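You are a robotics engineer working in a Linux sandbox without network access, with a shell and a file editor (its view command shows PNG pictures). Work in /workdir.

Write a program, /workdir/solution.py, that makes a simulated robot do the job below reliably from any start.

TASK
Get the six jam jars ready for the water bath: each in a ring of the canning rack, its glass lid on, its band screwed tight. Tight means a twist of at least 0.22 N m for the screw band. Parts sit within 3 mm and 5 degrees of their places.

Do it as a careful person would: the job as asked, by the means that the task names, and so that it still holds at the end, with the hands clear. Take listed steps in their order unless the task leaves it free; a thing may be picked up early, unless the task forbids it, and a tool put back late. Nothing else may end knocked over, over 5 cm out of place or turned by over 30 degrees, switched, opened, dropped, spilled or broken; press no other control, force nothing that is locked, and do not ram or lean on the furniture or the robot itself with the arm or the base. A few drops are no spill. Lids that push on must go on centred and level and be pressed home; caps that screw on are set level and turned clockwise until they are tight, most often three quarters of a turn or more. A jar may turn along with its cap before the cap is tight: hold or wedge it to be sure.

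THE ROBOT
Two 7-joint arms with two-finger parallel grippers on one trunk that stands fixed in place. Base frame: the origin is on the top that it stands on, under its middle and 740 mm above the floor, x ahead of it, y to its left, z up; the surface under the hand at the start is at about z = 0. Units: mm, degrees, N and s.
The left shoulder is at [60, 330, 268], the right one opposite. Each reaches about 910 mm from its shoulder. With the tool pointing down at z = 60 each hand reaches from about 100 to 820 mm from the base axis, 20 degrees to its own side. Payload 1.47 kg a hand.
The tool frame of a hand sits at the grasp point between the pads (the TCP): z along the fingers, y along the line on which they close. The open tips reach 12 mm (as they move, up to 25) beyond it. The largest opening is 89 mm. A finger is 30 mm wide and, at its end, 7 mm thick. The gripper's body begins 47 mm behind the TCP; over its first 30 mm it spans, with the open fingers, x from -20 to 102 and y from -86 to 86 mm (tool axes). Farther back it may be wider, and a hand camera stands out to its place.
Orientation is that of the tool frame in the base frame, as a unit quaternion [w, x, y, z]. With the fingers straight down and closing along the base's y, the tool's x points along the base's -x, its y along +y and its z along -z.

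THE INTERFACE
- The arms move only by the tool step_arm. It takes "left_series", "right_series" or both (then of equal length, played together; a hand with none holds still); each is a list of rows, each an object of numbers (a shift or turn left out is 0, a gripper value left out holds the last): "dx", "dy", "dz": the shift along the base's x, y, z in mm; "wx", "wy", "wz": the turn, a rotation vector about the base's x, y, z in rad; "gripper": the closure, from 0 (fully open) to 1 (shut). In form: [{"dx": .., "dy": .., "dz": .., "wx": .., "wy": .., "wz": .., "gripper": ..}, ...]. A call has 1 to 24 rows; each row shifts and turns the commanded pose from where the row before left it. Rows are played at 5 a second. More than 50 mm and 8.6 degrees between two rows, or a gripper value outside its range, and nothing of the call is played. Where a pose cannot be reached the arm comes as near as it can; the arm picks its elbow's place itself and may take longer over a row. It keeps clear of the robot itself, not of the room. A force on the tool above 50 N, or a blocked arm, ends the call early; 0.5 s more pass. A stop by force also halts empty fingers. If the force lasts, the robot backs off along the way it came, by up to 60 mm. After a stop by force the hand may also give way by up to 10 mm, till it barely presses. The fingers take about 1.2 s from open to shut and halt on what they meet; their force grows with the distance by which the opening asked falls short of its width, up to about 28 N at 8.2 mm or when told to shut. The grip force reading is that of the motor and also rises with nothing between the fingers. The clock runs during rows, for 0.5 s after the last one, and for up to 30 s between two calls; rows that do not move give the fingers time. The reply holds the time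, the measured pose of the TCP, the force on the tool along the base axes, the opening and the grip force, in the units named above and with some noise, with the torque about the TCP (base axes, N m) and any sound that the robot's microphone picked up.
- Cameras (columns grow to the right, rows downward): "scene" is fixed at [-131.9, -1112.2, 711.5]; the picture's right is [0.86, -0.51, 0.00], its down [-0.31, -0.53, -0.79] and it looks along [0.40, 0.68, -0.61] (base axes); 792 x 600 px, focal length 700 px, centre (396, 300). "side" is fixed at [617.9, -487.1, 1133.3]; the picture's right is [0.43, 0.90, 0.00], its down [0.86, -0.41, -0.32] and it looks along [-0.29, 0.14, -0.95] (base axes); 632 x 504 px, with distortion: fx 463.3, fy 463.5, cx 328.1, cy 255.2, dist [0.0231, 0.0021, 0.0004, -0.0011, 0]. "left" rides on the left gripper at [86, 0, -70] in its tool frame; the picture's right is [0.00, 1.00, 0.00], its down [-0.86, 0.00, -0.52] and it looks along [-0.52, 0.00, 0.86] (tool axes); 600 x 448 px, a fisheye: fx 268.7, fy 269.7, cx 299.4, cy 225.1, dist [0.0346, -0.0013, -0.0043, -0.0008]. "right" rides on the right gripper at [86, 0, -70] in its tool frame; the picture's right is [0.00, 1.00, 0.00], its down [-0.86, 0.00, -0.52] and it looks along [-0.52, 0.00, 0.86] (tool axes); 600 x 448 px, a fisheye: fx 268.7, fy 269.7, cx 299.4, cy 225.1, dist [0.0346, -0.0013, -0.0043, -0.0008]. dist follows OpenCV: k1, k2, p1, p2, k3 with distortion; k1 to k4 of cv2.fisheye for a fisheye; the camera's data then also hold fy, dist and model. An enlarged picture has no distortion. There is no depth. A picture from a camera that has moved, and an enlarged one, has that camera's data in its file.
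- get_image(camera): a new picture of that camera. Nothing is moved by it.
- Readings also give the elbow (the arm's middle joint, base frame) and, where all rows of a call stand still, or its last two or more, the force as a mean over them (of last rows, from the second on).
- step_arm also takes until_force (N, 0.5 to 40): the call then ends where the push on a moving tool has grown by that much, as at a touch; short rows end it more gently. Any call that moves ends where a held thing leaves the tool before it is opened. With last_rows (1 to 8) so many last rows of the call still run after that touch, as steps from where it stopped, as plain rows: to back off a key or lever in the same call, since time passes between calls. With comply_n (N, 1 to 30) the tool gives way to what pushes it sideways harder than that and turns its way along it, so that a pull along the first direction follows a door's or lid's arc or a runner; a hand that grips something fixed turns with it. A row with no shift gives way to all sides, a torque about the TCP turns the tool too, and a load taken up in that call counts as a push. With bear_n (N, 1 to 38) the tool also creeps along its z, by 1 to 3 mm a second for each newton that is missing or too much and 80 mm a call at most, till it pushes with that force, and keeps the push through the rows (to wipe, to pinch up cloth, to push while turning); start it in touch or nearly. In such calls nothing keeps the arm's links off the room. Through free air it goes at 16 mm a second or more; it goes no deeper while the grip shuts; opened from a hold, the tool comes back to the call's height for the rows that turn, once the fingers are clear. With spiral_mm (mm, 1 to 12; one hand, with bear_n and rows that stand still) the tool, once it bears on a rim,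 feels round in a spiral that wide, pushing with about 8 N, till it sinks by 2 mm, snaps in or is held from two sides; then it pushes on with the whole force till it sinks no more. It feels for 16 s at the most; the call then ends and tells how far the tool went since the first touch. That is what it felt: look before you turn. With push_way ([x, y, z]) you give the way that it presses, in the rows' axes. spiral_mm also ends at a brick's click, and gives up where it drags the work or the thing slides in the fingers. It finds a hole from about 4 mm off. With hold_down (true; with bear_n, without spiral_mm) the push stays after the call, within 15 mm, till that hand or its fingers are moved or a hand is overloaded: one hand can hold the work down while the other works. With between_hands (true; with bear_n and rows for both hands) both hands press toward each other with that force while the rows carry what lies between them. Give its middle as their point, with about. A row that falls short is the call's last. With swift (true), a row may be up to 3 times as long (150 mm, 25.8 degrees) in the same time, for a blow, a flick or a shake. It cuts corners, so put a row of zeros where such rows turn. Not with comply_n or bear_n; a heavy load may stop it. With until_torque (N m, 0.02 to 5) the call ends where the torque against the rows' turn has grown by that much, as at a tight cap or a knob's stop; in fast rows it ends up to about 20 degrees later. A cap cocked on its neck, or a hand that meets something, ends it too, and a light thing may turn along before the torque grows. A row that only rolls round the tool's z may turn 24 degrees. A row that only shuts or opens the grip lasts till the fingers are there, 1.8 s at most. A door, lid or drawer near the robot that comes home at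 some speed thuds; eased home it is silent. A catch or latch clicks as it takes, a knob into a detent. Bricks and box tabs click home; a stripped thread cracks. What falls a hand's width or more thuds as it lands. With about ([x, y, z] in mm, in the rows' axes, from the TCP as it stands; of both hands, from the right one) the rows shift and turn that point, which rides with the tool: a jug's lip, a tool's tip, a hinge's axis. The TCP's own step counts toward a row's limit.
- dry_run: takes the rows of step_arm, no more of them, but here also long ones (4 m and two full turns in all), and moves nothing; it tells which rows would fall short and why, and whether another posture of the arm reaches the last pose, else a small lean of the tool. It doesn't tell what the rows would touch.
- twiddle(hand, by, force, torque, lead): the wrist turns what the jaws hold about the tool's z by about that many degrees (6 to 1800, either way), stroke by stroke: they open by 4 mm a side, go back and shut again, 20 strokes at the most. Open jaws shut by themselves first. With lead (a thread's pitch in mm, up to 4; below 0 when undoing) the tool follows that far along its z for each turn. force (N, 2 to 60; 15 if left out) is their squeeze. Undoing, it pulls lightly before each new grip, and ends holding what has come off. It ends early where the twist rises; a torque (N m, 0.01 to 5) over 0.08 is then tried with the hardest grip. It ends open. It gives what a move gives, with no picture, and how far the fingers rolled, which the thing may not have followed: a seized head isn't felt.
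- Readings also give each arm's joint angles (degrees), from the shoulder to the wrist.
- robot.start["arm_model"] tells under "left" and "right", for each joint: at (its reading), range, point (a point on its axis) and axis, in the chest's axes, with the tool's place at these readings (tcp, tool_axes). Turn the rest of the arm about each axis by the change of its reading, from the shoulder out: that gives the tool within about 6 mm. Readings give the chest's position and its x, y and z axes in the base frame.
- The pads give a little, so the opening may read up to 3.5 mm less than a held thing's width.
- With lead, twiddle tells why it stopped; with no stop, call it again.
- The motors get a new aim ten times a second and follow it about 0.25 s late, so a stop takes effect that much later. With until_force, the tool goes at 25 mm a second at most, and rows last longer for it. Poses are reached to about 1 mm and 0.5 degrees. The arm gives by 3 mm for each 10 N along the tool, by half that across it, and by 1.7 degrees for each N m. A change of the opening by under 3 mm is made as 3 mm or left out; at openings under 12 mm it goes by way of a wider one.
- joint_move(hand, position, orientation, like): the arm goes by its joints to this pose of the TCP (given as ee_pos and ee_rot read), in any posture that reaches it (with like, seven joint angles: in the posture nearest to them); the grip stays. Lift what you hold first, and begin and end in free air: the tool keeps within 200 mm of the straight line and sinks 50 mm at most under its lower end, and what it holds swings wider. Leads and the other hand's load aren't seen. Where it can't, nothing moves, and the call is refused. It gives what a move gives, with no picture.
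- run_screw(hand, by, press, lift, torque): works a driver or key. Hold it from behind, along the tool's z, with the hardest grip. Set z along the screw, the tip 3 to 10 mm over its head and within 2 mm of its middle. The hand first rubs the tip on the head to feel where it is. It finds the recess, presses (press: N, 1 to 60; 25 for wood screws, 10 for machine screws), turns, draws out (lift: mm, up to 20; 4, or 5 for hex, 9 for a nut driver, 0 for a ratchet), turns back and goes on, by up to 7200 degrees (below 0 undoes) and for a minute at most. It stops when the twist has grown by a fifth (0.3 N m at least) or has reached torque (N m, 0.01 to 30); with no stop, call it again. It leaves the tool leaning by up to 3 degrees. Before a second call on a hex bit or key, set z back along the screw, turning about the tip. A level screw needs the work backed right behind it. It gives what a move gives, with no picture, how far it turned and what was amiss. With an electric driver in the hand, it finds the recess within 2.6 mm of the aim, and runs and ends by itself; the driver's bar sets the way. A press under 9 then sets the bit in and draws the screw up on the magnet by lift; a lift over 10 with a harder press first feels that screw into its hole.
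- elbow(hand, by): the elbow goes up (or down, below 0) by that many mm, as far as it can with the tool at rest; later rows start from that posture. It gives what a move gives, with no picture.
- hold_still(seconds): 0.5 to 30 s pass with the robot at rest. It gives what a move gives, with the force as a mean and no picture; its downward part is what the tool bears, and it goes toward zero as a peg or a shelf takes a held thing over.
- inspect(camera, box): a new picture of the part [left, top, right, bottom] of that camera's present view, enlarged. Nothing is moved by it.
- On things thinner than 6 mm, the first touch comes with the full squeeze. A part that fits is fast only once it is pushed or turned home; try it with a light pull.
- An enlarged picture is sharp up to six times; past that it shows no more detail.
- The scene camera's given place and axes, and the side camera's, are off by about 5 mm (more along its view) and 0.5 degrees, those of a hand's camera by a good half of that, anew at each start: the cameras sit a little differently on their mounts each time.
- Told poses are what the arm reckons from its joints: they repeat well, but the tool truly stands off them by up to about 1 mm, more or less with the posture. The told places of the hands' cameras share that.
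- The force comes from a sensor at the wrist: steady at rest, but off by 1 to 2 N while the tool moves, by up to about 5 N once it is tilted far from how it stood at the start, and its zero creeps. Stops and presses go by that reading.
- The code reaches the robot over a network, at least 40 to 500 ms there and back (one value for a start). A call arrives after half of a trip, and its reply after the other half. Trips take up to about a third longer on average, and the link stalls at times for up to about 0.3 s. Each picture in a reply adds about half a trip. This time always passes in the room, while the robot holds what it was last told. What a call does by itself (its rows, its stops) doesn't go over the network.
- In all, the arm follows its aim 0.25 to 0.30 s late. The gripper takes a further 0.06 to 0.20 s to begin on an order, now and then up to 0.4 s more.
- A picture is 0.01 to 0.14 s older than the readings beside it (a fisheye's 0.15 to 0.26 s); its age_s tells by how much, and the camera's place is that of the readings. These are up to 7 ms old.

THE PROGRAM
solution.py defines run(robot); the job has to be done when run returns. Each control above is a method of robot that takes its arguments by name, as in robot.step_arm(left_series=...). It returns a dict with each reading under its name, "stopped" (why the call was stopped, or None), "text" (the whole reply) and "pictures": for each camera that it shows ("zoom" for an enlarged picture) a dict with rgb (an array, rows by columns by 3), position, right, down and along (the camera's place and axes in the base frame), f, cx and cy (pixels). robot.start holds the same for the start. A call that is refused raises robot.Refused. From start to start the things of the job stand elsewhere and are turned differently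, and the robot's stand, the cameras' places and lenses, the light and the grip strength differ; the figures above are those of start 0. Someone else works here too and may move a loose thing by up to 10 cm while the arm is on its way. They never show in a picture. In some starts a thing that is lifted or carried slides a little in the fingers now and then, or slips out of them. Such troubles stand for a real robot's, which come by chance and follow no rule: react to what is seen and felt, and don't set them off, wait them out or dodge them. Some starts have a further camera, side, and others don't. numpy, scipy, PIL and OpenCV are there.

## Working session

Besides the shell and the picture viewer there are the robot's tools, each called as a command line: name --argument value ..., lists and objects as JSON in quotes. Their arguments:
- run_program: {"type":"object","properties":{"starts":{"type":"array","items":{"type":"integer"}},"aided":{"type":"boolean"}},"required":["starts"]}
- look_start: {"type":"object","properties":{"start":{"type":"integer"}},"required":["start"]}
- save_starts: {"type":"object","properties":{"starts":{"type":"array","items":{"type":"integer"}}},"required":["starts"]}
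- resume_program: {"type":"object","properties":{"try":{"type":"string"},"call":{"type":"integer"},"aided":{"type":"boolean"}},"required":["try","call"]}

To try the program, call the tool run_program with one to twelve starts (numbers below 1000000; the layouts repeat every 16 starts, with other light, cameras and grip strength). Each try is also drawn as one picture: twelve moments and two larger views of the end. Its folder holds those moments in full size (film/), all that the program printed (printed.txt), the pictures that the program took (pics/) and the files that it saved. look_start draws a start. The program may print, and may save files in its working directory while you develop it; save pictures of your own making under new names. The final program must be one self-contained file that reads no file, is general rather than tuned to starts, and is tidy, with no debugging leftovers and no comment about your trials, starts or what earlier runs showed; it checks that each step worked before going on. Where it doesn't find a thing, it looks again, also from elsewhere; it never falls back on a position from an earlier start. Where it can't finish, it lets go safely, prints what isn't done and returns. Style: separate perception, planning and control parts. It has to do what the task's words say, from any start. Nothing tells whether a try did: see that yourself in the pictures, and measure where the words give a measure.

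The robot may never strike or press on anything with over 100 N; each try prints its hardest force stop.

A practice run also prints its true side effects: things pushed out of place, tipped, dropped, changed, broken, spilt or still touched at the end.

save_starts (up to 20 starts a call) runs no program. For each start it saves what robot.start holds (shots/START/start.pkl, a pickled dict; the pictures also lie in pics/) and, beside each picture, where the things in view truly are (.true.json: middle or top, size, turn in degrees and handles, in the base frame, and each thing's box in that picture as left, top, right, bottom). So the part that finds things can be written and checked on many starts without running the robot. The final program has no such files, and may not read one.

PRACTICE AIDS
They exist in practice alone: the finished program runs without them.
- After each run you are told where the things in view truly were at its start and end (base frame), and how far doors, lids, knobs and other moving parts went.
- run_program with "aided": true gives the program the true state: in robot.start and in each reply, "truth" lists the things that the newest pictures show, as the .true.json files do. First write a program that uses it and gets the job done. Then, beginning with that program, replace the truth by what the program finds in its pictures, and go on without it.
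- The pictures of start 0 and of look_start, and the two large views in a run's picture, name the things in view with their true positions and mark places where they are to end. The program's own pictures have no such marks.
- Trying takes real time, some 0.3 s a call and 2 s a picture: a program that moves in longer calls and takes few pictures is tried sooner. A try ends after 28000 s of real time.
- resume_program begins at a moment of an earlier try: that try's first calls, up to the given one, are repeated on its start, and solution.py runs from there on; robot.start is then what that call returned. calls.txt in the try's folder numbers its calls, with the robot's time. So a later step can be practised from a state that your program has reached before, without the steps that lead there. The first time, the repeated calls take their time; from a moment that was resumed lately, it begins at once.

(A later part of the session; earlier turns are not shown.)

```bash
cd /workdir; cat dev/src/f_arm.py dev/src/z_dev.py dev/build.py
```

```text
# ---------------------------------------------------------------------------
# Control
# ---------------------------------------------------------------------------

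FULL_OPENING = 88.8
MAX_ROWS = 24


class Setback(Exception):
    """A step did not work out."""


class Moved(Setback):
    """A part is elsewhere than planned, and all else is in order."""


def row(shift=(0, 0, 0), rotation=(0, 0, 0)):
    return dict(zip(("dx", "dy", "dz", "wx", "wy", "wz"), map(float, (*shift, *rotation))))


def rows_through(poses, step=45.0, degrees=8.4):
    """Rows that lead from the first pose through the others."""
    rows = []
    for old, new in itertools.pairwise(poses):
        shift, rotation = new.position - old.position, rotation_between(old.axes, new.axes)
        count = int(np.ceil(max(norm(shift) / step, np.degrees(norm(rotation)) / degrees, 1e-9)))
        rows += [row(shift / count, rotation / count) for _ in range(count)]
    return rows


class Link:
    """The robot with its newest readings."""

    def __init__(self, robot):
        self.robot, self.readings = robot, robot.start

    def call(self, control, **arguments):
        """Works a control that moves or waits, and tells why it stopped early, if it did."""
        try:
            self.readings = getattr(self.robot, control)(**arguments)
        except self.robot.Refused as refusal:
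            raise Setback(f"{control} was refused: {refusal}") from refusal
        return self.readings["stopped"]


class Arm:
    def __init__(self, link, hand):
        self.link, self.hand = link, hand
        self.side = 1 if hand == "left" else -1
        start = link.robot.start
        self.shoulder = np.add(start["chest position"], [60.0, 330.0 * self.side, 0.0])
        self.mount = np.zeros(6)
        self.table_colour = None
        self.held = None        # the part in the hand, in the tool's frame
        self.station = None     # name of the place where the arm waits
        self.aim = self.pose.position   # where the rows so far have sent the TCP

    def _reading(self, name):
        return np.array(self.link.readings[f"{self.hand}_{name}"], float)

    @property
    def pose(self):
        w, x, y, z = self._reading("ee_rot")
        return Pose(self._reading("ee_pos"), Rotation.from_quat([x, y, z, w]).as_matrix())

    @property
    def roll(self):
        return arm_plane(self.shoulder, self.pose)[2]

    @property
    def opening(self):
        return float(self._reading("width"))

    @property
    def gripping(self):
        return self._reading("finger_force") > 5 and self.opening > 10

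    def settle(self):
        """Waits till the arm is at rest and gives the force and the moment on the tool."""
        self.link.call("hold_still", seconds=0.5)
        return np.array([self._reading("ft_force"), self._reading("moment")])

    def look(self):
        self.settle()
        picture = self.link.robot.get_image(camera=self.hand)["pictures"][self.hand]
        keep(self, picture)  #D
        return View(picture, self.pose, self.opening, self.mount, self.table_colour)

    def play(self, rows, **options):
        """Plays any number of rows and tells why they stopped early, if they did."""
        self.station = None
        for first in range(0, len(rows), MAX_ROWS):
            series = {f"{self.hand}_series": rows[first:first + MAX_ROWS]}
            stopped = self.link.call("step_arm", **series, **options)
            if not stopped and "out of reach" in self.link.readings["text"]:
                stopped = "out of reach"
            if stopped:
                if "changed by" not in stopped: note("   stop:", stopped[:75], self.pose.position, len(rows))  #D
                if self.held and "left the tool" in stopped:
                    raise Setback(f"the {self.held.kind.name} slipped out of the hand")
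                return stopped
        return None

    def follow(self, poses, step, **options):
        """Plays rows through some poses.

        The hand lands a little beside each aim, so rows count from the aim, not from the hand.
        """
        off = self.pose.position - self.aim
        start = Pose(self.aim + off * (0.3 if norm(off) < 1.2 else 1.0), self.pose.axes)
        stopped = self.play(rows_through([start, *poses], step), **options)
        self.aim = self.pose.position if stopped else poses[-1].position
        return stopped

    def can_follow(self, poses):
        poses = [*poses[:-3:len(poses) // 12 + 1], *poses[-3:]]
        for step in (40, 80, 160, np.inf):
            rows = rows_through([self.pose, *poses], step, degrees=np.inf)
            if len(rows) <= MAX_ROWS:
                break
        reply = self.link.robot.dry_run(**{f"{self.hand}_series": rows})
        if "fall short" in reply["text"]: note("   dry:", reply["text"][:200])  #D
        return "fall short" not in reply["text"]

    def move(self, *poses):
        stopped = self.follow(poses, 30.0 if self.held else 45.0)
        if stopped not in (None, "out of reach") or norm(self.pose.position - poses[-1].position) > 8:
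            note([l for l in self.link.readings["text"].split("\n") if "out of reach" in l], joints(self))  #D
            raise Setback(f"the {self.hand} hand did not get there: {stopped or 'out of reach'}")

    def touch(self, pose, force, step):
        """Goes gently to a pose, or till it meets something, and gives the way then left."""
        self.follow([pose], step, until_force=force)
        return float(norm(self.aim - pose.position))

    def spin(self, angle, step=23.0, **options):
        """Turns the hand about its own axis; clockwise from behind is positive."""
        count = int(abs(angle) / step) + 1
        rotation = self.pose.axes[:, 2] * np.radians(angle / count)
        return self.play([row(rotation=rotation)] * count, **options)

    def set_opening(self, width):
        if abs(self.opening - width) > 2:
            self.play([{"gripper": float(np.clip(1 - width / FULL_OPENING, 0, 1))}])

    def grip(self, width, slack=4.0):
        """Shuts the hand and tells whether it met a thing of that width, or by slack less."""
        self.set_opening(0.0)
        return self.gripping and -slack < self.opening - width < 3.5

    def raise_elbow(self):
        """Turning the hand makes the elbow drift sideways; this brings it back on top."""
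        sideways = direction(arm_plane(self.shoulder, self.pose)[1] + 90)
        for _ in range(3):
            if abs((self._reading("elbow") - self.shoulder) @ sideways) > 90:
                self.link.call("elbow", hand=self.hand, by=300)

    def go_by_joints(self, pose, posture):
        x, y, z, w = Rotation.from_matrix(pose.axes).as_quat().tolist()
        if stopped := self.link.call("joint_move", hand=self.hand, position=pose.position.tolist(),
                                     orientation=[w, x, y, z], like=list(posture)):
            raise Setback(f"the {self.hand} arm was stopped: {stopped}")

    def outward_pose(self, distance, azimuth, roll, z):
        """A downward pose; its angles count towards the arm's own side of the robot."""
        position = self.shoulder + distance * direction(self.side * azimuth)
        return Pose(at_height(position, z), tool_axes(self.side * (azimuth + roll)))




# ------------------------------- dev only ----------------------------------
import os, pickle, time, traceback
np.set_printoptions(precision=1, suppress=True, linewidth=200, sign=' ')
class _Counted:
    def __init__(s, robot, n=0): s._r, s.n, s.clock = robot, n, 0
    def __getattr__(s, k):
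        v = getattr(s._r, k)
        if k in ('start', 'Refused'): return v
        def f(**kw):
            s.n += 1
            r = v(**kw); s.clock = r.get('clock', s.clock); s.truth = r.get('truth')
            for l in r.get('text', '').split('\n'):
                if any(w in l for w in ('heard', 'sound', 'thud', 'crack', 'click')): note('SOUND', l[:100])
            return r
        return f
_LOG = []
def note(*a):
    _LOG.append(' '.join(map(str, ('[%d %.0fs]' % (_R.n, _R.clock), *a))))
    with open('log.txt', 'a') as f: f.write(_LOG[-1] + '\n')
def near(xy, r=20): return ' '.join('%s%s y%d t%d' % (t['name'][0], [int(c) for c in t['centre']], t['yaw'], t['tilt']) for t in sorted(_R.truth or [], key=lambda t: t['name']) if norm(np.array(t['centre'][:2]) - xy[:2]) < r)
def joints(arm): return arm._reading('joint angles').round().astype(int).tolist()
def note_bench(job):
    for k in (*KINDS, CLOSED_JAR): note(k.name, len(job.bench.parts(k)), [p.xy.round().astype(int).tolist() for p in job.bench.parts(k)])
def note_truth():
    for t in _R.truth or []:
        if t.get('tilt', 0) > 3 or (t['foot_top_z'][0] > 1 and not any(abs(t['foot_top_z'][0] - z) < 1.5 for z in {'red': (8,), 'gla': (82,), 'scr': (76, 78, 80, 82)}.get(t['name'][:3], ()))): note('ODD', t['name'], t['centre'], 'tilt', t.get('tilt'), t['foot_top_z'])
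def _p(p): return p and (p.kind.name, p.foot, p.axis)
def _u(t): return t and Part({k.name: k for k in (*KINDS, CLOSED_JAR)}[t[0]], t[1], t[2])
def keep(arm, picture):
    pickle.dump(dict(cam={k: v for k, v in picture.items() if k != 'rgb'}, pose=(arm.pose.position, arm.pose.axes), opening=arm.opening, mount=arm.mount, held=_p(arm.held), hand=arm.hand, table=arm.table_colour, truth=_R.truth), open('v%03d.pkl' % _R.n, 'wb'))
def checkpoint(job):
    b = job.bench
    pickle.dump(dict(n=_R.n, stages=job.stages, rack=(b.rack.xy, b.rack.yaw), loose=[_p(p) for p in b.loose], bare=b.bare, arms=[(a.mount, _p(a.held), a.station, a.table_colour) for a in job.arms]), open('ck%d.pkl' % _R.n, 'wb'))
def run(robot):
    global _R
    _R = _Counted(robot); t = time.time()
    job = Job(_R)
    if '_CK' in globals() and robot.start['clock'] > 1:
        import base64, zlib
        c = pickle.loads(zlib.decompress(base64.b64decode(_CK))); b = job.bench
        _R.n = c['n']; job.stages = c['stages']; b.rack = Rack(*c['rack']); b.loose = [_u(p) for p in c['loose']]; b.bare = c['bare']
        for a, (m, h, s, tc) in zip(job.arms, c['arms']): a.mount, a.held, a.station, a.table_colour = m, _u(h), s, tc
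        job.surveys = 1; job.begin = lambda: None
    try:
        (globals().get('experiment') or Job.run)(job)
    except Exception:
        traceback.print_exc(limit=-2)
    note('end', job.stages, 'real %.0f' % (time.time() - t))
    print(*[l[:130] for l in _LOG if 'SETBACK' in l or 'ODD' in l or 'MOVED' in l or 'SOUND' in l or 'NO WAY' in l or l is _LOG[-1]], sep='\n')
"""build.py [final] [runs/x/ckN.pkl] [experiment.py]"""
import glob,sys,base64,zlib
final='final' in sys.argv
s=''.join(open(f).read() for f in sorted(glob.glob('/workdir/dev/src/[a-%s]*.py'%('y' if final else 'z'))))
if final: s=''.join(l for l in s.splitlines(True) if not l.rstrip().endswith('#D'))
for a in sys.argv[1:]:
    if a.endswith('.pkl'): s+='\n_CK = %r\n'%base64.b64encode(zlib.compress(open(a,'rb').read()))
    if a.endswith('.py'): s+='\n'+open(a).read()
import dis,builtins,types
m=types.ModuleType('sol'); sys.modules['sol']=m; code=compile(s,'solution.py','exec'); exec(code,m.__dict__); used=set(); attrs=set()
def walk(c):
    for i in dis.get_instructions(c):
        if i.opname in('LOAD_GLOBAL','LOAD_NAME'): used.add(i.argval)
        if i.opname=='LOAD_ATTR': attrs.add(i.argval)
        if i.opname=='LOAD_GLOBAL' and i.argval not in m.__dict__ and not hasattr(builtins,i.argval) and i.argval not in('_R','_CK'): print('UNDEFINED',i.argval,c.co_name)
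    for k in c.co_consts:
        if isinstance(k,types.CodeType): walk(k)
walk(code)
if final: print('unused',[k for k in m.__dict__ if k not in used and not k.startswith('__')],[k for c in m.__dict__.values() if isinstance(c,type) and c.__module__=='sol' for k in c.__dict__ if k not in attrs and not k.startswith('__')])
open('/workdir/solution.py','w').write(s); print(s.count('\n'),'lines')
```

```bash
cd /workdir; cat dev/src/g_job.py
```

```text
# ---------------------------------------------------------------------------
# The job
# ---------------------------------------------------------------------------

# How far a ring has got, what it then lacks and how high it is filled.
EMPTY, HAS_JAR, HAS_LID, HAS_BAND, DONE = range(5)
LACKS = ("has no jar", "has no lid", "has no band", "has a band that is not tight")
LEVELS = (0.0, 88.0, 95.0, 104.0, 98.0)
BASES = {LID: JAR, BAND: LID}       # what a part is centred on

TIGHT = 0.42            # N m; a band keeps about two thirds of what it was turned with
TWIST_PER_DEGREE = 0.08
STROKE = 300.0          # degrees that the wrist can turn a band by
BAND_GRIP_Z = 102.0     # the fingers then stay above the jar's shoulder and turn the band alone
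HIGH_Z = 330.0          # the hand clears all things from here on
HOLD_Z = 222.0          # a level hand clears the racked jars here
PARKED_POSTURE = (-80.0, -15.0, 0.0, 116.0, 0.0, 79.0, 0.0)
LEVEL_POSTURE = (0.0, 15.0, 20.0, 135.0, 105.0, 75.0, 25.0)
# (distance, azimuth, roll) of the survey's views, from the arm's own side inwards.
SURVEY = ((380, 85, 90), (400, 45, 90), (400, 0, 90), (380, -45, -90), (330, -62, -130))
MIDDLE = np.array([330.0, 0.0])     # both arms reach the table round here
MAX_SETBACKS = 4        # for each ring


class Job:
    def __init__(self, robot):
        link = Link(robot)
        self.arms = [Arm(link, "left"), Arm(link, "right")]
        self.bench = Bench()
        self.stages = [EMPTY] * RING_COUNT
        self.setbacks = [0] * RING_COUNT
        self.mishaps = []       # (arm, place) of each thing that an arm could not get at
        self.bumps = []         # grasps on the way to which a hand met something
        self.surveys = 0
        self.ring = 0           # the ring that is being worked at

    # -- getting about --

    def other(self, arm):
        return self.arms[arm is self.arms[0]]

    def nearest_arm(self, xy):
        return min(self.arms, key=lambda arm: self.effort(arm, xy) + norm(arm.shoulder[:2] - xy) / 1000)

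    def effort(self, arm, xy):
        return strain(arm.shoulder, xy) + 8 * sum(who is arm and norm(where - xy) < 35
                                                  for who, where in self.mishaps)

    def obstacles(self, arm, apart_from=None):
        """What an arm must keep off; the robot wants extra room round its other shoulder."""
        things = self.bench.obstacles([LEVELS[stage] for stage in self.stages], apart_from)
        return np.vstack([things, [*self.other(arm).shoulder[:2], 140.0, 600.0]])

    def rise(self, arm, z):
        """Lifts the hand to a height, drawing it in where it cannot go straight up."""
        pose = arm.pose
        if pose.position[2] < z - 5:
            inward = unit(at_height(arm.shoulder + [350, 0, 0] - pose.position, 0))
            free = pose.at_z(np.clip(pose.position[2], 150, z))
            ways = [(free, pose.at_z(z).shifted(by * inward)) for by in (0, 50, 100, 200)]
            arm.move(*next(filter(arm.can_follow, ways), ways[-1]))

    def park(self, arm):
        if arm.station != "parked":
            self.rise(arm, HIGH_Z)
            arm.go_by_joints(arm.outward_pose(400, 80, 0, HIGH_Z + 20), PARKED_POSTURE)
            arm.station = "parked"

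    def travel(self, arm, xy, choices):
        """Goes to the first pose of the first choice of poses that the arm can follow."""
        choices, obstacles = list(itertools.islice(choices, 20)), self.obstacles(arm)
        for untwist in (Arm.raise_elbow, self.park) if choices else ():
            untwist(arm)
            for poses in choices:
                ways = routes(arm.shoulder, arm.pose, poses[0], arm.opening, arm.held, obstacles)
                for way in itertools.islice(ways, 2):
                    if arm.can_follow([*way, *poses[1:]]):
                        if arm.held: note("   way", *[p.position.astype(int).tolist() for p in way[::-3][::-1]])  #D
                        arm.move(*way)
                        return poses[-1]
            note("   NO WAY", len(choices), joints(arm))  #D
        self.mishaps.append((arm, xy))
        raise Setback(f"the {arm.hand} hand finds no free way")

    def hover(self, arm, xy, poses):
        """Goes over the first of some poses that the arm can get to, and gives that pose."""
        return self.travel(arm, xy, [(pose.shifted(HOVER), pose) for pose in poses])

    # -- looking --

    def survey(self):
        """Looks over the whole table with both hands, each time from other places."""
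        shift = wrap(self.surveys * 0.8, 2.0)
        self.surveys += 1
        views = {}
        for arm in self.arms:
            self.park(self.other(arm))
            self.park(arm)
            arm.set_opening(FULL_OPENING)
            views[arm] = []
            for distance, azimuth, roll in SURVEY:
                goal = arm.outward_pose(distance + 110 * abs(shift), azimuth + 12 * abs(shift),
                                        roll + 25 * shift, HIGH_Z)
                arm.move(*swing(arm.shoulder, arm.pose, goal))
                views[arm].append(arm.look())
            arm.table_colour = np.median([view.table_colour for view in views[arm]], axis=0)
        if self.bench.rack is None:
            self.locate_rack(views)
        for arm in self.arms:
            for view in views[arm]:
                view.remount(arm.mount)
                self.bench.update(view)
        note_bench(self)  #D

    def locate_rack(self, views):
        """Finds the rack in the views of each arm, and by it how the cameras sit on their mounts."""
        best = 0.4
        for arm in self.arms:
            rack, score, mount = match_rack(views[arm])
            note("rough", arm.hand, mount, score, rack)  #D
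            if score > 0.4:
                arm.mount = mount
            if score > best:
                best, self.bench.rack = score, rack
        if self.bench.rack is None:
            raise Setback("the rack is not to be seen")
        for arm in reversed(self.arms):
            with suppress(Setback):
                self.calibrate(arm)

    def calibrate(self, arm):
        """Refines the mount of a hand's camera on four close views of the empty rack."""
        out = self.bench.rack.xy - arm.shoulder[:2]
        if norm(out) > 760:
            return
        self.park(self.other(arm))
        centre = arm.shoulder[:2] + unit(out) * np.clip(norm(out), 290, 570)
        views = []
        for roll, aside, z in ((-135, 60, 250), (-45, -60, 160), (45, 60, 250), (135, -60, 160)):
            axes = tool_axes(bearing(out) + arm.side * roll)
            self.travel(arm, centre, [[Pose(at_height(centre, z) + aside * axes[:, 1], axes)]])
            views.append(arm.look())
        rack, share, mount = fit_mount(views)
        note("calibrated", arm.hand, mount, share, rack)  #D
        if share > 0.55:
            self.bench.rack, arm.mount = rack, mount

    def refit_rack(self, view):
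        """Follows the rack if it has shifted; its rings keep their numbers."""
        old = self.bench.rack
        rack, share, _ = fit_rack([view], old)
        if share < 0.3:
            moved, moved_share, _ = fit_rack([view], find_rack(view)[0])
            if moved_share > share + 0.1:
                rack, share = moved, moved_share
        note("   rack", rack.xy, round(rack.yaw, 2), round(share, 2))  #D
        if share > 0.12:
            self.bench.rack = Rack(rack.xy, old.yaw + wrap(rack.yaw - old.yaw, 180.0))

    def views_of(self, arm, xy):
        """Looks at a place from above, from one side after the other."""
        out = xy - arm.shoulder[:2]
        over = at_height(arm.shoulder[:2] + unit(out) * np.clip(norm(out), 230, 600), 230)
        tried = []
        for _ in range(3):
            rolls = sorted(range(-150, 151, 30), key=lambda r: abs(r - arm.roll))
            poses = [Pose(over, tool_axes(bearing(out) + roll)) for roll in rolls
                     if all(abs(wrap(bearing(out) + roll - t)) > 80 for t in tried)]
            choices = [[pose.shifted(up * UP)] for up in (0, 100) for pose in poses]
            tried.append(self.travel(arm, xy, choices).heading)
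            yield arm.look()

    def read_rack(self):
        """Looks into the rack from two or three sides and takes over how far each ring has got."""
        arm = self.nearest_arm(self.bench.rack.xy)
        self.park(self.other(arm))
        seen = [EMPTY] * RING_COUNT
        for count, view in enumerate(self.views_of(arm, self.bench.rack.xy)):
            self.refit_rack(view)
            self.bench.update(view)
            for ring, (stage, kind) in itertools.product(range(RING_COUNT), enumerate(KINDS, HAS_JAR)):
                if self.seated(view, ring, kind):
                    seen[ring] = max(seen[ring], stage)
            if count and (seen >= np.minimum(self.stages, HAS_BAND)).all():
                break
        note("read rack", seen, "was", self.stages)  #D
        self.stages = [DONE if (known, stage) == (DONE, HAS_BAND) else stage
                       for known, stage in zip(self.stages, seen)]

    def seat(self, ring, kind):
        return at_height(self.bench.rack.ring(ring), kind.seat_z)

    def seated(self, view, ring, kind):
        """The part of a kind that a view shows in its place in a ring, or None."""
        heights = (-6, -4, -2, 0, 2) if kind is BAND else (0,)
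        return find_near(view, kind, self.seat(ring, kind), heights=heights)

    def find_seated(self, arm, ring, kind):
        """Looks for a part in its ring, from where the hand is and then from other sides."""
        for view in itertools.chain([arm.look()], self.views_of(arm, self.bench.rack.ring(ring))):
            self.refit_rack(view)
            if part := self.seated(view, ring, kind):
                note("   seated", kind.name, part.foot - self.seat(ring, kind), "score %.2f" % part.score, near(part.foot))  #D
                return part
        raise Setback(f"no {kind.name} is to be seen in ring {ring + 1}")

    # -- taking and setting down --

    def pick(self, arm, part, leans=LEANS):
        """Takes a loose part, following it if it has been moved."""
        kind = part.kind
        tried = [bump.heading for bump in self.bumps if norm(bump.position[:2] - part.xy) < 35]
        self.park(self.other(arm))
        arm.set_opening(kind.width + FINGER_ROOM)
        for _ in range(4):
            ranked = grasps(arm.shoulder, arm.roll, part, self.obstacles(arm, part.xy), leans)
            grasp = self.hover(arm, part.xy, untried_first(ranked, tried))
            seen = [p for p in self.bench.update(arm.look()) if p.kind is kind and norm(p.xy - part.xy) < 45]
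            if not seen:
                note("   not seen; gone", part not in self.bench.loose)  #D
                tried.append(grasp.heading)
                if part in self.bench.loose and len(tried) < 2:
                    continue
                self.bench.forget(part)
                raise Moved(f"a {kind.name} is no longer where it was seen")
            grasp = grasp.shifted(seen[0].foot - part.foot)
            moved, part = norm(seen[0].xy - part.xy), seen[0]
            room = clearance(grasp, hand_points(arm.opening), self.obstacles(arm, part.xy))
            note("   pick", part.xy, "moved %.1f room %.1f score %.2f" % (moved, room, part.score), "lean %.0f" % angle_between(grasp.axes[:, 2], -UP), joints(arm))  #D
            if moved < 10 and room > 1:
                return self.take(arm, part, grasp)
        raise Setback(f"the {kind.name} does not stay in one place")

    def take(self, arm, part, grasp):
        kind = part.kind
        arm.move(grasp.shifted((kind.height - kind.tip_z + 20) * UP))
        if arm.touch(grasp, 5.0, 5.0) > 2.5:
            self.bumps.append(grasp)
            raise Setback(f"the fingers met something on their way round the {kind.name}")
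        if not arm.grip(kind.width, 4.0 if part.tilt < 5 else 14.0):
            note("   width", arm.opening)  #D
            arm.set_opening(kind.width + FINGER_ROOM)
            raise Setback(f"the grip missed the {kind.name}")
        arm.held = arm.pose.local(part)
        arm.held.foot[1] = 0.0
        self.bench.forget(part)

    def check_hold(self, arm):
        """Measures how the held part sits in the fingers now, and gives the view."""
        view, kind = arm.look(), arm.held.kind
        if not arm.gripping:
            raise Setback(f"the {kind.name} is no longer in the hand")
        held = find_held(view, arm.held)
        note("   held", held.foot, "slid", held.foot - arm.held.foot, "turned %.1f" % angle_between(held.axis, arm.held.axis), "score %.2f" % held.score, joints(arm))  #D
        if held.score > 0.3:
            arm.held = held
        return view

    def bring(self, arm, ring, tried):
        """Carries the held part to a ring, best from outside the rack; gives the pose that seats it.

        A lid or band stops a little short, so that the camera sees the jar's top beside it.
        """
        seat, obstacles = self.seat(ring, arm.held.kind), self.obstacles(arm)
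        points, short = hand_points(arm.opening, arm.held), 45 if arm.held.kind in BASES else 0

        def way_in(pose):
            way = [pose.shifted(-short * direction(pose.heading)), pose]
            z = max(passing_z(step, points, obstacles) for step in way)
            return [step.at_z(z) for step in way] + [pose]

        inward = wrap(bearing(self.bench.rack.xy - seat[:2]) - bearing(seat - arm.shoulder))
        ranked = ranked_poses(arm.shoulder, inward, arm.held, seat, self.obstacles(arm, seat[:2]), True)
        return self.travel(arm, seat[:2], map(way_in, untried_first(ranked, tried)))

    def sight(self, arm, ring, tried):
        """Measures the held part and its place in one picture; gives the pose that seats it."""
        kind = arm.held.kind
        for wanted in (0.7, 0.6, 0.0, 0.0):
            planned = self.bring(arm, ring, tried)
            tried.append(planned.heading)
            view = self.check_hold(arm)
            self.refit_rack(view)
            seat = self.seat(ring, kind)
            if kind in BASES:
                base = self.seated(view, ring, BASES[kind])
                note("   base", base and (base.xy - seat[:2], "%.2f" % base.score))  #D
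                if base is None or base.score < wanted:
                    continue
                seat = at_height(base.xy, kind.seat_z)
            pose = holding_pose(arm.held, seat, planned.heading)
            if norm(pose.position - planned.position) < 8:
                return pose
        raise Setback(f"the place for the {kind.name} in ring {ring + 1} is not plainly seen")

    def place(self, arm, ring):
        """Seats the held part in or over a ring, lets go of it and sees that it sits."""
        kind, tried = arm.held.kind, []
        for _ in range(2):
            if self.feel_home(arm, self.sight(arm, ring, tried)):
                self.let_go(arm)
                return self.find_seated(arm, ring, kind)
        raise Setback(f"the {kind.name} does not go home in ring {ring + 1}")

    @staticmethod
    def feel_home(arm, pose):
        """Lowers the held part to its seat; where it catches on a rim, feels which way to go."""
        kind, seat_z = arm.held.kind, pose.position[2]
        depth = kind.entry_z - kind.seat_z
        arm.move(pose.at_z(arm.pose.position[2]))
        if arm.touch(pose.shifted((depth + 3) * UP), 4.0, 5.0) > 3:
            return False
        unloaded = arm.settle()
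        for _ in range(10):
            arm.touch(pose.shifted(-3 * UP), 3.0, 1.5)
            caught = arm.pose
            gap = caught.position[2] - seat_z
            note("   touched gap %.1f" % gap, caught.position[:2])  #D
            if gap < min(depth / 3, 5):
                return True
            arm.move(caught.shifted(-1.5 * UP))
            way = way_off_rim(arm.pose, arm.held, *(arm.settle() - unloaded))
            pose = Pose(caught.position + kind.play * way, pose.axes).at_z(seat_z)
            arm.move(pose.shifted((gap + 2.5) * UP))
        return False

    def set_down(self, arm, near):
        """Stands the held part on a free spot of the table near a place, and gives that spot."""
        def choices():
            obstacles, held = self.obstacles(arm), stance(arm.held)
            roll = arm.roll if upright_lean(held.axis) > -30 else np.copysign(120, arm.roll)
            for xy in sorted(self.bench.free_spots(obstacles), key=lambda xy: norm(xy - near)):
                ranked = ranked_poses(arm.shoulder, roll, held, at_height(xy, 0), obstacles, True)
                yield from ((pose.shifted(50 * UP), pose) for _, pose in ranked[:1])

        for _ in range(3):
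            pose = self.travel(arm, near, choices())
            foot = pose.world(stance(arm.held)).foot
            self.bench.update(self.check_hold(arm))
            pose = holding_pose(stance(arm.held), foot, pose.heading)
            if clearance(pose, hand_points(arm.opening, arm.held), self.obstacles(arm)) > 2:
                break
        arm.touch(pose.shifted(-10 * UP), 3.0, 3.0)
        note("   set down", foot, "gap %.1f lean %.0f" % (arm.pose.position[2] - pose.position[2], upright_lean(stance(arm.held).axis)), joints(arm))  #D
        self.let_go(arm)
        self.bench.update(arm.look())
        return foot[:2]

    @staticmethod
    def let_go(arm):
        arm.set_opening(arm.held.kind.width + 8)
        arm.held = None
        arm.move(arm.pose.shifted(0.8 * HOVER))

    def empty_hand(self, arm):
        if arm.held and arm.gripping:
            self.set_down(arm, arm.pose.position[:2])
        arm.held = None

    def recover(self):
        """Empties and lifts both hands and looks at how things stand."""
        for arm in self.arms:
            self.empty_hand(arm)
        for arm in self.arms:
            if not arm.station:
                self.rise(arm, 230.0)
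                arm.set_opening(FULL_OPENING)
                self.bench.update(arm.look())
                note_truth()  #D
        self.read_rack()
        note_bench(self)  #D

    # -- the steps --

    def choose(self, parts, rings):
        """The next (arm, part, ring, leans), from the least awkward pairing of parts and rings.

        With no leans, the arm is to pass the part to the middle of the table for the other.
        """
        ways = {}
        for arm in self.arms:
            leans = {}
            for kind, ring in itertools.product({part.kind for part in parts}, rings):
                seat = self.seat(ring, kind)
                obstacles = self.obstacles(arm, seat[:2])
                leans[kind, ring] = tuple(lean for lean in LEANS if ranked_poses(
                    arm.shoulder, arm.roll, planned_hold(kind, lean), seat, obstacles, True))
            for part in parts:
                obstacles = self.obstacles(arm, part.xy)
                best = {allowed: grasps(arm.shoulder, arm.roll, part, obstacles, allowed or LEANS)[:1]
                        for allowed in {(), *leans.values()}}
                for ring in rings:
                    for allowed in {(), leans[part.kind, ring]}:
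                        onward = self.effort(arm, self.bench.rack.ring(ring)) if allowed else 14
                        for merit, _ in best[allowed]:
                            cost = self.effort(arm, part.xy) + onward - merit / 4
                            ways.setdefault((part, ring), []).append((cost, arm, part, ring, allowed))
        ways = {pair: min(options, key=lambda way: way[0]) for pair, options in ways.items()}
        costs = np.array([ways.get(pair, [99])[0] for pair in itertools.product(parts, rings)])
        pairs = zip(*linear_sum_assignment(costs.reshape(len(parts), len(rings))))
        paired = [ways[parts[i], rings[j]] for i, j in pairs if (parts[i], rings[j]) in ways]
        return min(paired, key=lambda way: way[0] + 2 * (way[1].station == "parked"), default=[0])[1:]

    def fit_next(self, stage, rings):
        kinds = (JAR, CLOSED_JAR) if stage == EMPTY else (KINDS[stage],)
        self.ring = rings[0]
        choice = self.choose([part for part in self.bench.loose if part.kind in kinds], rings)
        if not choice:
            self.survey()
            raise Setback(f"no {kinds[0].name} was within reach")
        arm, part, ring, leans = choice
        self.ring = ring
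        note(part.kind.name, part.xy, arm.hand, "ring", ring, self.bench.rack.ring(ring), leans)  #D
        self.pick(arm, part, leans or LEANS)
        if not leans:
            self.set_down(arm, MIDDLE)
            raise Moved(f"the {part.kind.name} has to go on with the other hand")
        self.place(arm, ring)
        self.stages[ring] = HAS_BAND if part.kind is CLOSED_JAR else stage + 1

    def stand_by(self, holder):
        """Brings the holding hand, level and open, to the side of the rack."""
        if holder.station != "standing by":
            self.park(self.other(holder))
            self.rise(holder, HIGH_Z)
            holder.set_opening(FULL_OPENING)
            xy = self.bench.rack.xy + [0, 260 * holder.side]
            holder.go_by_joints(side_pose(holder.side, at_height(xy, HIGH_Z)), LEVEL_POSTURE)
            holder.move(side_pose(holder.side, at_height(xy, HOLD_Z + 10)))
            holder.station = "standing by"

    def screw_next(self, rings):
        """Runs a band down, twists it tight and puts the jar back."""
        def effort(choice):
            arm, ring = choice
            return (self.effort(arm, self.bench.rack.ring(ring))
                    + norm(arm.shoulder[:2] - self.bench.rack.xy) / 500 + 2 * (arm.station == "standing by"))

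        turner, ring = min(itertools.product(self.arms, rings), key=effort)
        holder, self.ring = self.other(turner), ring
        note("screw ring", ring, self.bench.rack.ring(ring), turner.hand)  #D
        self.stand_by(holder)
        pose = self.reach_round_band(turner, ring)
        self.run_down(turner, pose)
        hold = self.lift_by_band(turner, holder, pose)
        self.stages[ring] = EMPTY
        tight = self.tighten(turner, holder, hold)
        self.place(turner, ring)
        self.stages[ring] = DONE if tight else HAS_BAND
        if not tight:
            raise Moved(f"the band in ring {ring + 1} needs more turns")

    def reach_round_band(self, arm, ring):
        """Puts the open fingers round a seated band, with the wrist wound back."""
        xy = self.bench.rack.ring(ring)
        axes = tool_axes(bearing(xy - arm.shoulder[:2]) + STROKE / 2)
        self.rise(arm, 200.0)
        arm.set_opening(BAND.width + 8)
        self.hover(arm, xy, [Pose(at_height(xy, BAND_GRIP_Z), axes)])
        pose = Pose(at_height(self.find_seated(arm, ring, BAND).xy, BAND_GRIP_Z), axes)
        self.travel(arm, xy, [(pose.shifted(35 * UP), pose.shifted(-6 * UP))])
        if arm.touch(pose, 5.0, 5.0) > 2.5:
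            raise Setback("the fingers met something on their way round the band")
        return pose

    @staticmethod
    def run_down(arm, pose):
        """Turns a band down its thread till it sinks no more, as the jar then turns along."""
        for stroke in range(5):
            if stroke:
                arm.spin(-STROKE)
                note("   back z %.1f" % arm.pose.position[2])  #D
                arm.move(pose)
            gripped = arm.grip(BAND.width)
            before = arm.pose.position[2]
            stopped = gripped and arm.spin(STROKE, bear_n=8.0)
            sunk = before - arm.pose.position[2]
            arm.set_opening(BAND.width + 8)
            if stopped or not gripped:
                raise Setback("the band does not turn as it should")
            note("   stroke sunk %.1f from %.1f" % (sunk, before), arm.pose.position, near(pose.position))  #D
            if sunk < 1.5 and stroke:
                return

    def lift_by_band(self, turner, holder, pose):
        """Lifts a closed jar to where the other hand can hold it, and gives that hand's pose."""
        _, azimuth, roll = arm_plane(turner.shoulder, turner.pose)
        turner.spin(roll - (wrap(90 - azimuth - 50, 180) + 50))
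        turner.move(Pose(pose.position - 2 * UP, turner.pose.axes))
        back = np.array([0.0, holder.side, 0.0])
        jar = Part(CLOSED_JAR, at_height(turner.pose.position, JAR.seat_z))
        free = turner.pose.shifted((TRAVEL_Z - JAR.seat_z) * UP)
        for shift in range(0, 321, 40):
            foot = at_height(jar.xy + shift * unit(MIDDLE + 150 * back[:2] - jar.xy), HOLD_Z - 30)
            raised = turner.pose.shifted(foot - jar.foot)
            hold = side_pose(holder.side, foot + 30 * UP + 6 * back)
            if (holder.can_follow([hold.shifted(90 * back), hold.shifted(-10 * back)])
                    and turner.can_follow([free, raised])):
                break
        else:
            self.mishaps.append((turner, jar.xy))
            raise Setback("the two hands do not meet")
        empty = turner.settle()[0]
        if not turner.grip(BAND.width):
            raise Setback("the grip missed the band")
        turner.held = turner.pose.local(jar)
        turner.move(free, raised)
        weight = (empty - turner.settle()[0])[2]
        note("   lifted shift", shift, "weight %.1f" % weight, turner.held.foot)  #D
        if weight < 1.8:
            turner.held = Part(BAND, turner.held.foot + (BAND.seat_z - JAR.seat_z) * turner.held.axis,
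                               turner.held.axis)
            raise Setback("the band came off without its jar")
        return hold

    @staticmethod
    def tighten(turner, holder, hold):
        """Holds a lifted jar, twists its band and tells whether it became tight."""
        back, waiting = -hold.axes[:, 2], holder.pose
        twist, unloaded = 0.0, turner.settle()[1]
        try:
            holder.move(hold.shifted(90 * back), hold.shifted(50 * back))
            if holder.touch(hold, 5.0, 5.0) > 3 or not holder.grip(JAR.width):
                raise Setback("the holding hand missed the jar")
            for attempt in range(16):
                room = turner.roll + STROKE / 2
                if twist > TIGHT or room < 0:
                    break
                if twist < 0.08 and attempt % 4 == 3 and room > 20:
                    turner.spin(room - 12, step=3.0, until_torque=0.15)
                else:
                    turner.spin(min(1 + (TIGHT - twist) / TWIST_PER_DEGREE, 4.0))
                twist = (turner.settle()[1] - unloaded)[2]
                note("   twist %.2f heading %.1f" % (twist, turner.pose.heading), near(hold.position))  #D
        finally:
            holder.set_opening(FULL_OPENING)
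            holder.move(hold.shifted(90 * back), waiting)
            holder.station = "standing by"
        return twist > TIGHT

    def begin(self):
        for arm in self.arms:
            self.rise(arm, HIGH_Z + 20)
        for _ in range(2):
            if any(len(self.bench.parts(kind)) < RING_COUNT for kind in KINDS):
                self.survey()

    def next_rings(self):
        """The rings that are furthest behind and not yet given up."""
        rings = [ring for ring in range(RING_COUNT)
                 if self.stages[ring] < DONE and self.setbacks[ring] < MAX_SETBACKS]
        return [ring for ring in rings if all(self.stages[ring] <= self.stages[r] for r in rings)]

    def step(self):
        """Does the next step of the job; after the last one, looks the rack over."""
        rings = self.next_rings()
        if self.bench.rack is None:
            self.begin()
        elif rings and self.stages[rings[0]] == HAS_BAND:
            self.screw_next(rings)
        elif rings:
            self.fit_next(self.stages[rings[0]], rings)
        if not self.next_rings():
            self.read_rack()

    def finish(self):
        """Sets down what is held, takes the hands away and tells what is not done."""
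        for arm in self.arms:
            with suppress(Setback):
                self.empty_hand(arm)
            with suppress(Setback):
                if arm.held:
                    arm.touch(arm.pose.at_z(0), 3.0, 5.0)
                    self.let_go(arm)
            with suppress(Setback):
                self.park(arm)
        for ring, stage in enumerate(self.stages, 1):
            if stage < DONE:
                print(f"Not done: ring {ring} {LACKS[stage]}.")

    def run(self):
        upset = False
        while rings := self.next_rings():
            self.ring = rings[0]
            if self.bench.rack: checkpoint(self)  #D
            try:
                if upset:
                    self.recover()
                    upset = False
                self.step()
            except Moved as setback:
                note("MOVED", setback)  #D
                self.setbacks[self.ring] += 0.5
            except Setback as setback:
                note("SETBACK", setback)  #D
                self.setbacks[self.ring] += 1
                upset = self.bench.rack is not None
        self.finish()


def run(robot):
    Job(robot).run()
```

```bash
cd /workdir; cat dev/ed.py dev/ld.py dev/fs.py dev/x3.py dev/odd.py; ls runs | tr '\n' ' '; nproc; df -h . | tail -1
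```

```text
def sub(f,*pairs):
    s=open('/workdir/dev/src/'+f).read()
    for a,b in zip(pairs[::2],pairs[1::2]):
        assert s.count(a)==1,(f,a,s.count(a)); s=s.replace(a,b)
    open('/workdir/dev/src/'+f,'w').write(s)
def span(f,a,b,new):
    s=open('/workdir/dev/src/'+f).read(); i=s.index(a); j=s.index(b,i) if b else len(s); open('/workdir/dev/src/'+f,'w').write(s[:i]+new+s[j:])
"""loads the solution parts + saved pictures for offline tests"""
import glob,json,sys,re,time
import numpy as np,cv2
for _f in sorted(glob.glob('/workdir/dev/src/[a-y]*.py')): exec(compile(open(_f).read(),_f,'exec'),globals())
np.set_printoptions(precision=2,suppress=True,linewidth=170)
_s,_c=0.5186,0.8550
_CT=np.array([[0,1,0],[-_c,0,-_s],[-_s,0,_c]]).T
def view(base,opening=88.8,mount=np.zeros(6)):
    d=json.load(open(base+'.json')); d['rgb']=cv2.imread(base+'.png')[...,::-1].copy()
    A=np.array([d['right'],d['down'],d['along']]).T; T=A@_CT.T
    return View(d,Pose(np.array(d['position'])-T@[87.2,0,-70.5],T),opening,mount)
def save(f,im): cv2.imwrite(f,np.ascontiguousarray(im[...,::-1]).astype(np.uint8) if im.ndim==3 else im)
import pickle,os
KN={k.name:k for k in (*KINDS,CLOSED_JAR)}
NM={'red jam jar':JAR,'glass lid':LID,'screw band':BAND}
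def rview(run,n):
    D=f'/workdir/runs/{run}/'; d=pickle.load(open(D+'v%03d.pkl'%n,'rb')); c=dict(d['cam']); c['rgb']=cv2.imread(_pic(D,n))[...,::-1].copy()
    v=View(c,Pose(*d['pose']),d['opening'],d['mount'],d.get('table')); v.held=d['held'] and Part(KN[d['held'][0]],*d['held'][1:]); v.truth=d['truth']; v.n=n; v.name=d['hand']; return v
def rviews(run): return [rview(run,int(os.path.basename(f)[1:-4])) for f in sorted(glob.glob(f'/workdir/runs/{run}/v*.pkl'),key=lambda f:int(os.path.basename(f)[1:-4]))]
def crop(v,P,half,size,pts=(),img=None,text=''):
    uv=v.project(P); k=size/(2*half); A=np.array([[k,0,size/2-k*uv[0]],[0,k,size/2-k*uv[1]]])
    t=np.ascontiguousarray(np.clip(cv2.warpAffine(v.rgb if img is None else img,A,(size,size),flags=cv2.INTER_CUBIC),0,255).astype(np.uint8))
    for p,c in zip(pts,[(0,255,255),(255,255,0),(255,0,255)]):
        for q in v.project(p.reshape(-1,3)): cv2.circle(t,tuple((A@np.r_[q,1]).round().astype(int).tolist()),0,c,-1)
    cv2.putText(t,text,(2,12),0,.4,(0,255,255)); return t
def sheet(tiles,cols,f='/workdir/dev/m.png'):
    tiles=list(tiles); tiles+=[tiles[0]*0]*(-len(tiles)%cols); save(f,np.vstack([np.hstack(tiles[i:i+cols]) for i in range(0,len(tiles),cols)]))
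def _pic(D,n):
    ns=sorted(int(os.path.basename(f)[1:-4]) for f in glob.glob(D+'v*.pkl'))
    ps=sorted((f for f in glob.glob(D+'pics/*.png') if not os.path.basename(f).startswith('000')),key=lambda f:int(os.path.basename(f).split('_')[0]))
    return ps[-len(ns):][ns.index(n)]
FS=[('014_start10','jar',(529,316,28),(85,90,95)),
('025_start34','closed jar',(299,151,71),(754,761,765)),
('025_start43','jar',(263,61,82),(135,139,143)),
('025_start43','jar',(185,124,29),(526,534,538)),
('027_start33','jar',(137,36,28),(265,269,274)),
('027_start33','lid',(364,8,95),(295,299,303)),
('027_start33','jar',(388,-197,82),(354,358,362)),
('027_start40','band',(304,-681,30),(203,207,219)),
('027_start40','band',(300,-681,11),(240,244,256)),
('027_start40','jar',(582,-101,28),(333,337,342)),
('027_start40','lid',(517,-653,7),(362,366,370)),
('027_start46','band',(356,-58,30),(220,224,228)),
('027_start40','jar',(423,-548,82),(420,424,428)),
('025_start34','lid',(371,138,15),(263,271,276)),
]
def truth_at(xy, r=70): return [(t['name'][:3], [int(c) for c in t['centre']], t['tilt']) for t in _R.truth or [] if norm(np.array(t['centre'][:2]) - xy[:2]) < r and 'rack' not in t['name']]
def show(job, arm, xy, tag):
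    arm.set_opening(FULL_OPENING); ns = []
    for v in job.views_of(arm, xy): ns.append(_R.n)
    note('SAMPLE', tag, ns, xy, truth_at(xy))
def topple(job, arm, part):
    job.park(job.other(arm)); arm.set_opening(part.kind.width + FINGER_ROOM)
    ranked = righting_grasps(arm.shoulder, part, job.obstacles(arm))
    grasp = job.hover(arm, part.xy, untried_first(ranked, ()))
    job.take(arm, part, grasp); note('took', part.kind.name, 'width', arm.opening, 'lean %.0f' % upright_lean(grasp.axes[2]), joints(arm))
    held = arm.held; keepc = job.check_hold; job.check_hold = lambda a: a.look()
    try: xy = job.set_down(arm, part.xy)
    finally: job.check_hold = keepc
    w = arm.pose.world(held); axis = unit(at_height(w.axis, 0))
    lying = Part(part.kind, at_height(xy, part.kind.radius) - axis * part.kind.height / 2, axis)
    job.bench.fallen.append(lying); show(job, arm, xy, part.kind.name); return lying
def easy(job, kind):
    arm, part = min(itertools.product(job.arms, job.bench.parts(kind)), key=lambda ap: abs(norm(ap[1].xy - ap[0].shoulder[:2]) - 380))
    return arm, part
def experiment(job):
    rng = np.random.default_rng(int(abs(job.arms[0].pose.position[0]) * 10))
    job.begin()
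    def attempt(f):
        try: f()
        except Setback as s:
            note('SETBACK', s)
            for arm in job.arms:
                if arm.held: arm.set_opening(80); arm.held = None
                job.park(arm)
    def flip(kind, twice=False):
        arm, part = easy(job, kind); job.bench.forget(part)
        lying = topple(job, arm, Part(kind, part.along(1), -UP))
        if twice: job.bench.fallen.pop(); topple(job, arm, lying)
    def drop(kind):
        rings = [r for r in range(6) if job.stages[r] == (EMPTY if kind is JAR else HAS_JAR)]
        arm, part, ring, leans = job.choose(job.bench.parts(kind), [rng.choice(rings)])
        job.pick(arm, part, leans or LEANS); pose = job.bring(arm, ring, [])
        off = rng.uniform(8, 45) * direction(pose.heading + 180 + rng.uniform(-80, 80))
        arm.move(arm.pose.shifted(15 * UP), pose.at_z(arm.pose.position[2] + 15).shifted(off)); arm.set_opening(kind.width + 14); arm.held = None
        job.rise(arm, 230); show(job, arm, job.bench.rack.ring(ring), 'dropped ' + kind.name)
        job.stages[ring] = HAS_BAND
    for _ in range(4): attempt(lambda: job.fit_next(EMPTY, job.next_rings()))
    attempt(lambda: flip(LID)); attempt(lambda: flip(BAND, True)); attempt(lambda: flip(JAR, rng.random() < 0.5))
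    for kind in (LID, BAND, JAR): attempt(lambda: drop(kind))
    print(*[l[:150] for l in _LOG if 'SAMPLE' in l], sep='\n')
"""lists runs of views in which the truth holds an oddly lying, unheld part"""
from ld import *
def odd(t,rack):
    k=NM.get(t['name'])
    if not k: return False
    z=t['foot_top_z'][0]; c=np.array(t['centre'][:2])
    if t['tilt']>4: return True
    if z<1.5: return False
    return rack is not None and abs(norm(c-rack)-80)>3.5 or not any(abs(z-s)<1.6 for s in {JAR:(8,),LID:(82,),BAND:(76,78,80,82)}[k])
def samples(run):
    D=f'/workdir/runs/{run}/'; out={}; rack=None
    for f in sorted(glob.glob(D+'v*.pkl'),key=lambda f:int(os.path.basename(f)[1:-4])):
        d=pickle.load(open(f,'rb'))
        if d.get('held') or not d['truth']: continue
        rack=next((np.array(t['centre'][:2]) for t in d['truth'] if 'rack' in t['name']),rack)
        for t in d['truth']:
            if odd(t,rack):
                key=next((k for k in out if k[0]==t['name'][:3] and norm(np.subtract(k[1],t['centre']))<4),(t['name'][:3],tuple(int(c) for c in t['centre']),t['tilt']))
                out.setdefault(key,[]).append(int(os.path.basename(f)[1:-4]))
    return out
if __name__=='__main__':
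    for D in sorted(sum((glob.glob(f'/workdir/runs/{a}*') for a in sys.argv[1:]),[])):
        for k,ns in samples(os.path.basename(D)).items(): print(os.path.basename(D),k,ns[:6],len(ns))
002_start5 003_start5 004_start5 005_start5 006_start5 007_start5 008_start5 009_start5 010_start5 011_start0 011_start1 011_start10 011_start11 011_start2 011_start3 011_start4 011_start5 011_start6 011_start7 011_start8 011_start9 012_start10 013_start0 013_start10 013_start5 014_start10 014_start12 014_start5 015_start5 016_start12 016_start3 016_start5 017_start3 018_start3 019_start1 019_start10 019_start12 019_start3 019_start5 019_start8 020_start10 021_start10 022_start10 023_start10 024_start10 025_start32 025_start34 025_start36 025_start37 025_start38 025_start39 025_start41 025_start43 025_start44 025_start45 025_start46 025_start47 026_start32 026_start37 027_start33 027_start35 027_start40 027_start46 028_start46 029_start46 030_start46 031_start46 2
/dev/vda        252G  3.2G   79G   4% /
```

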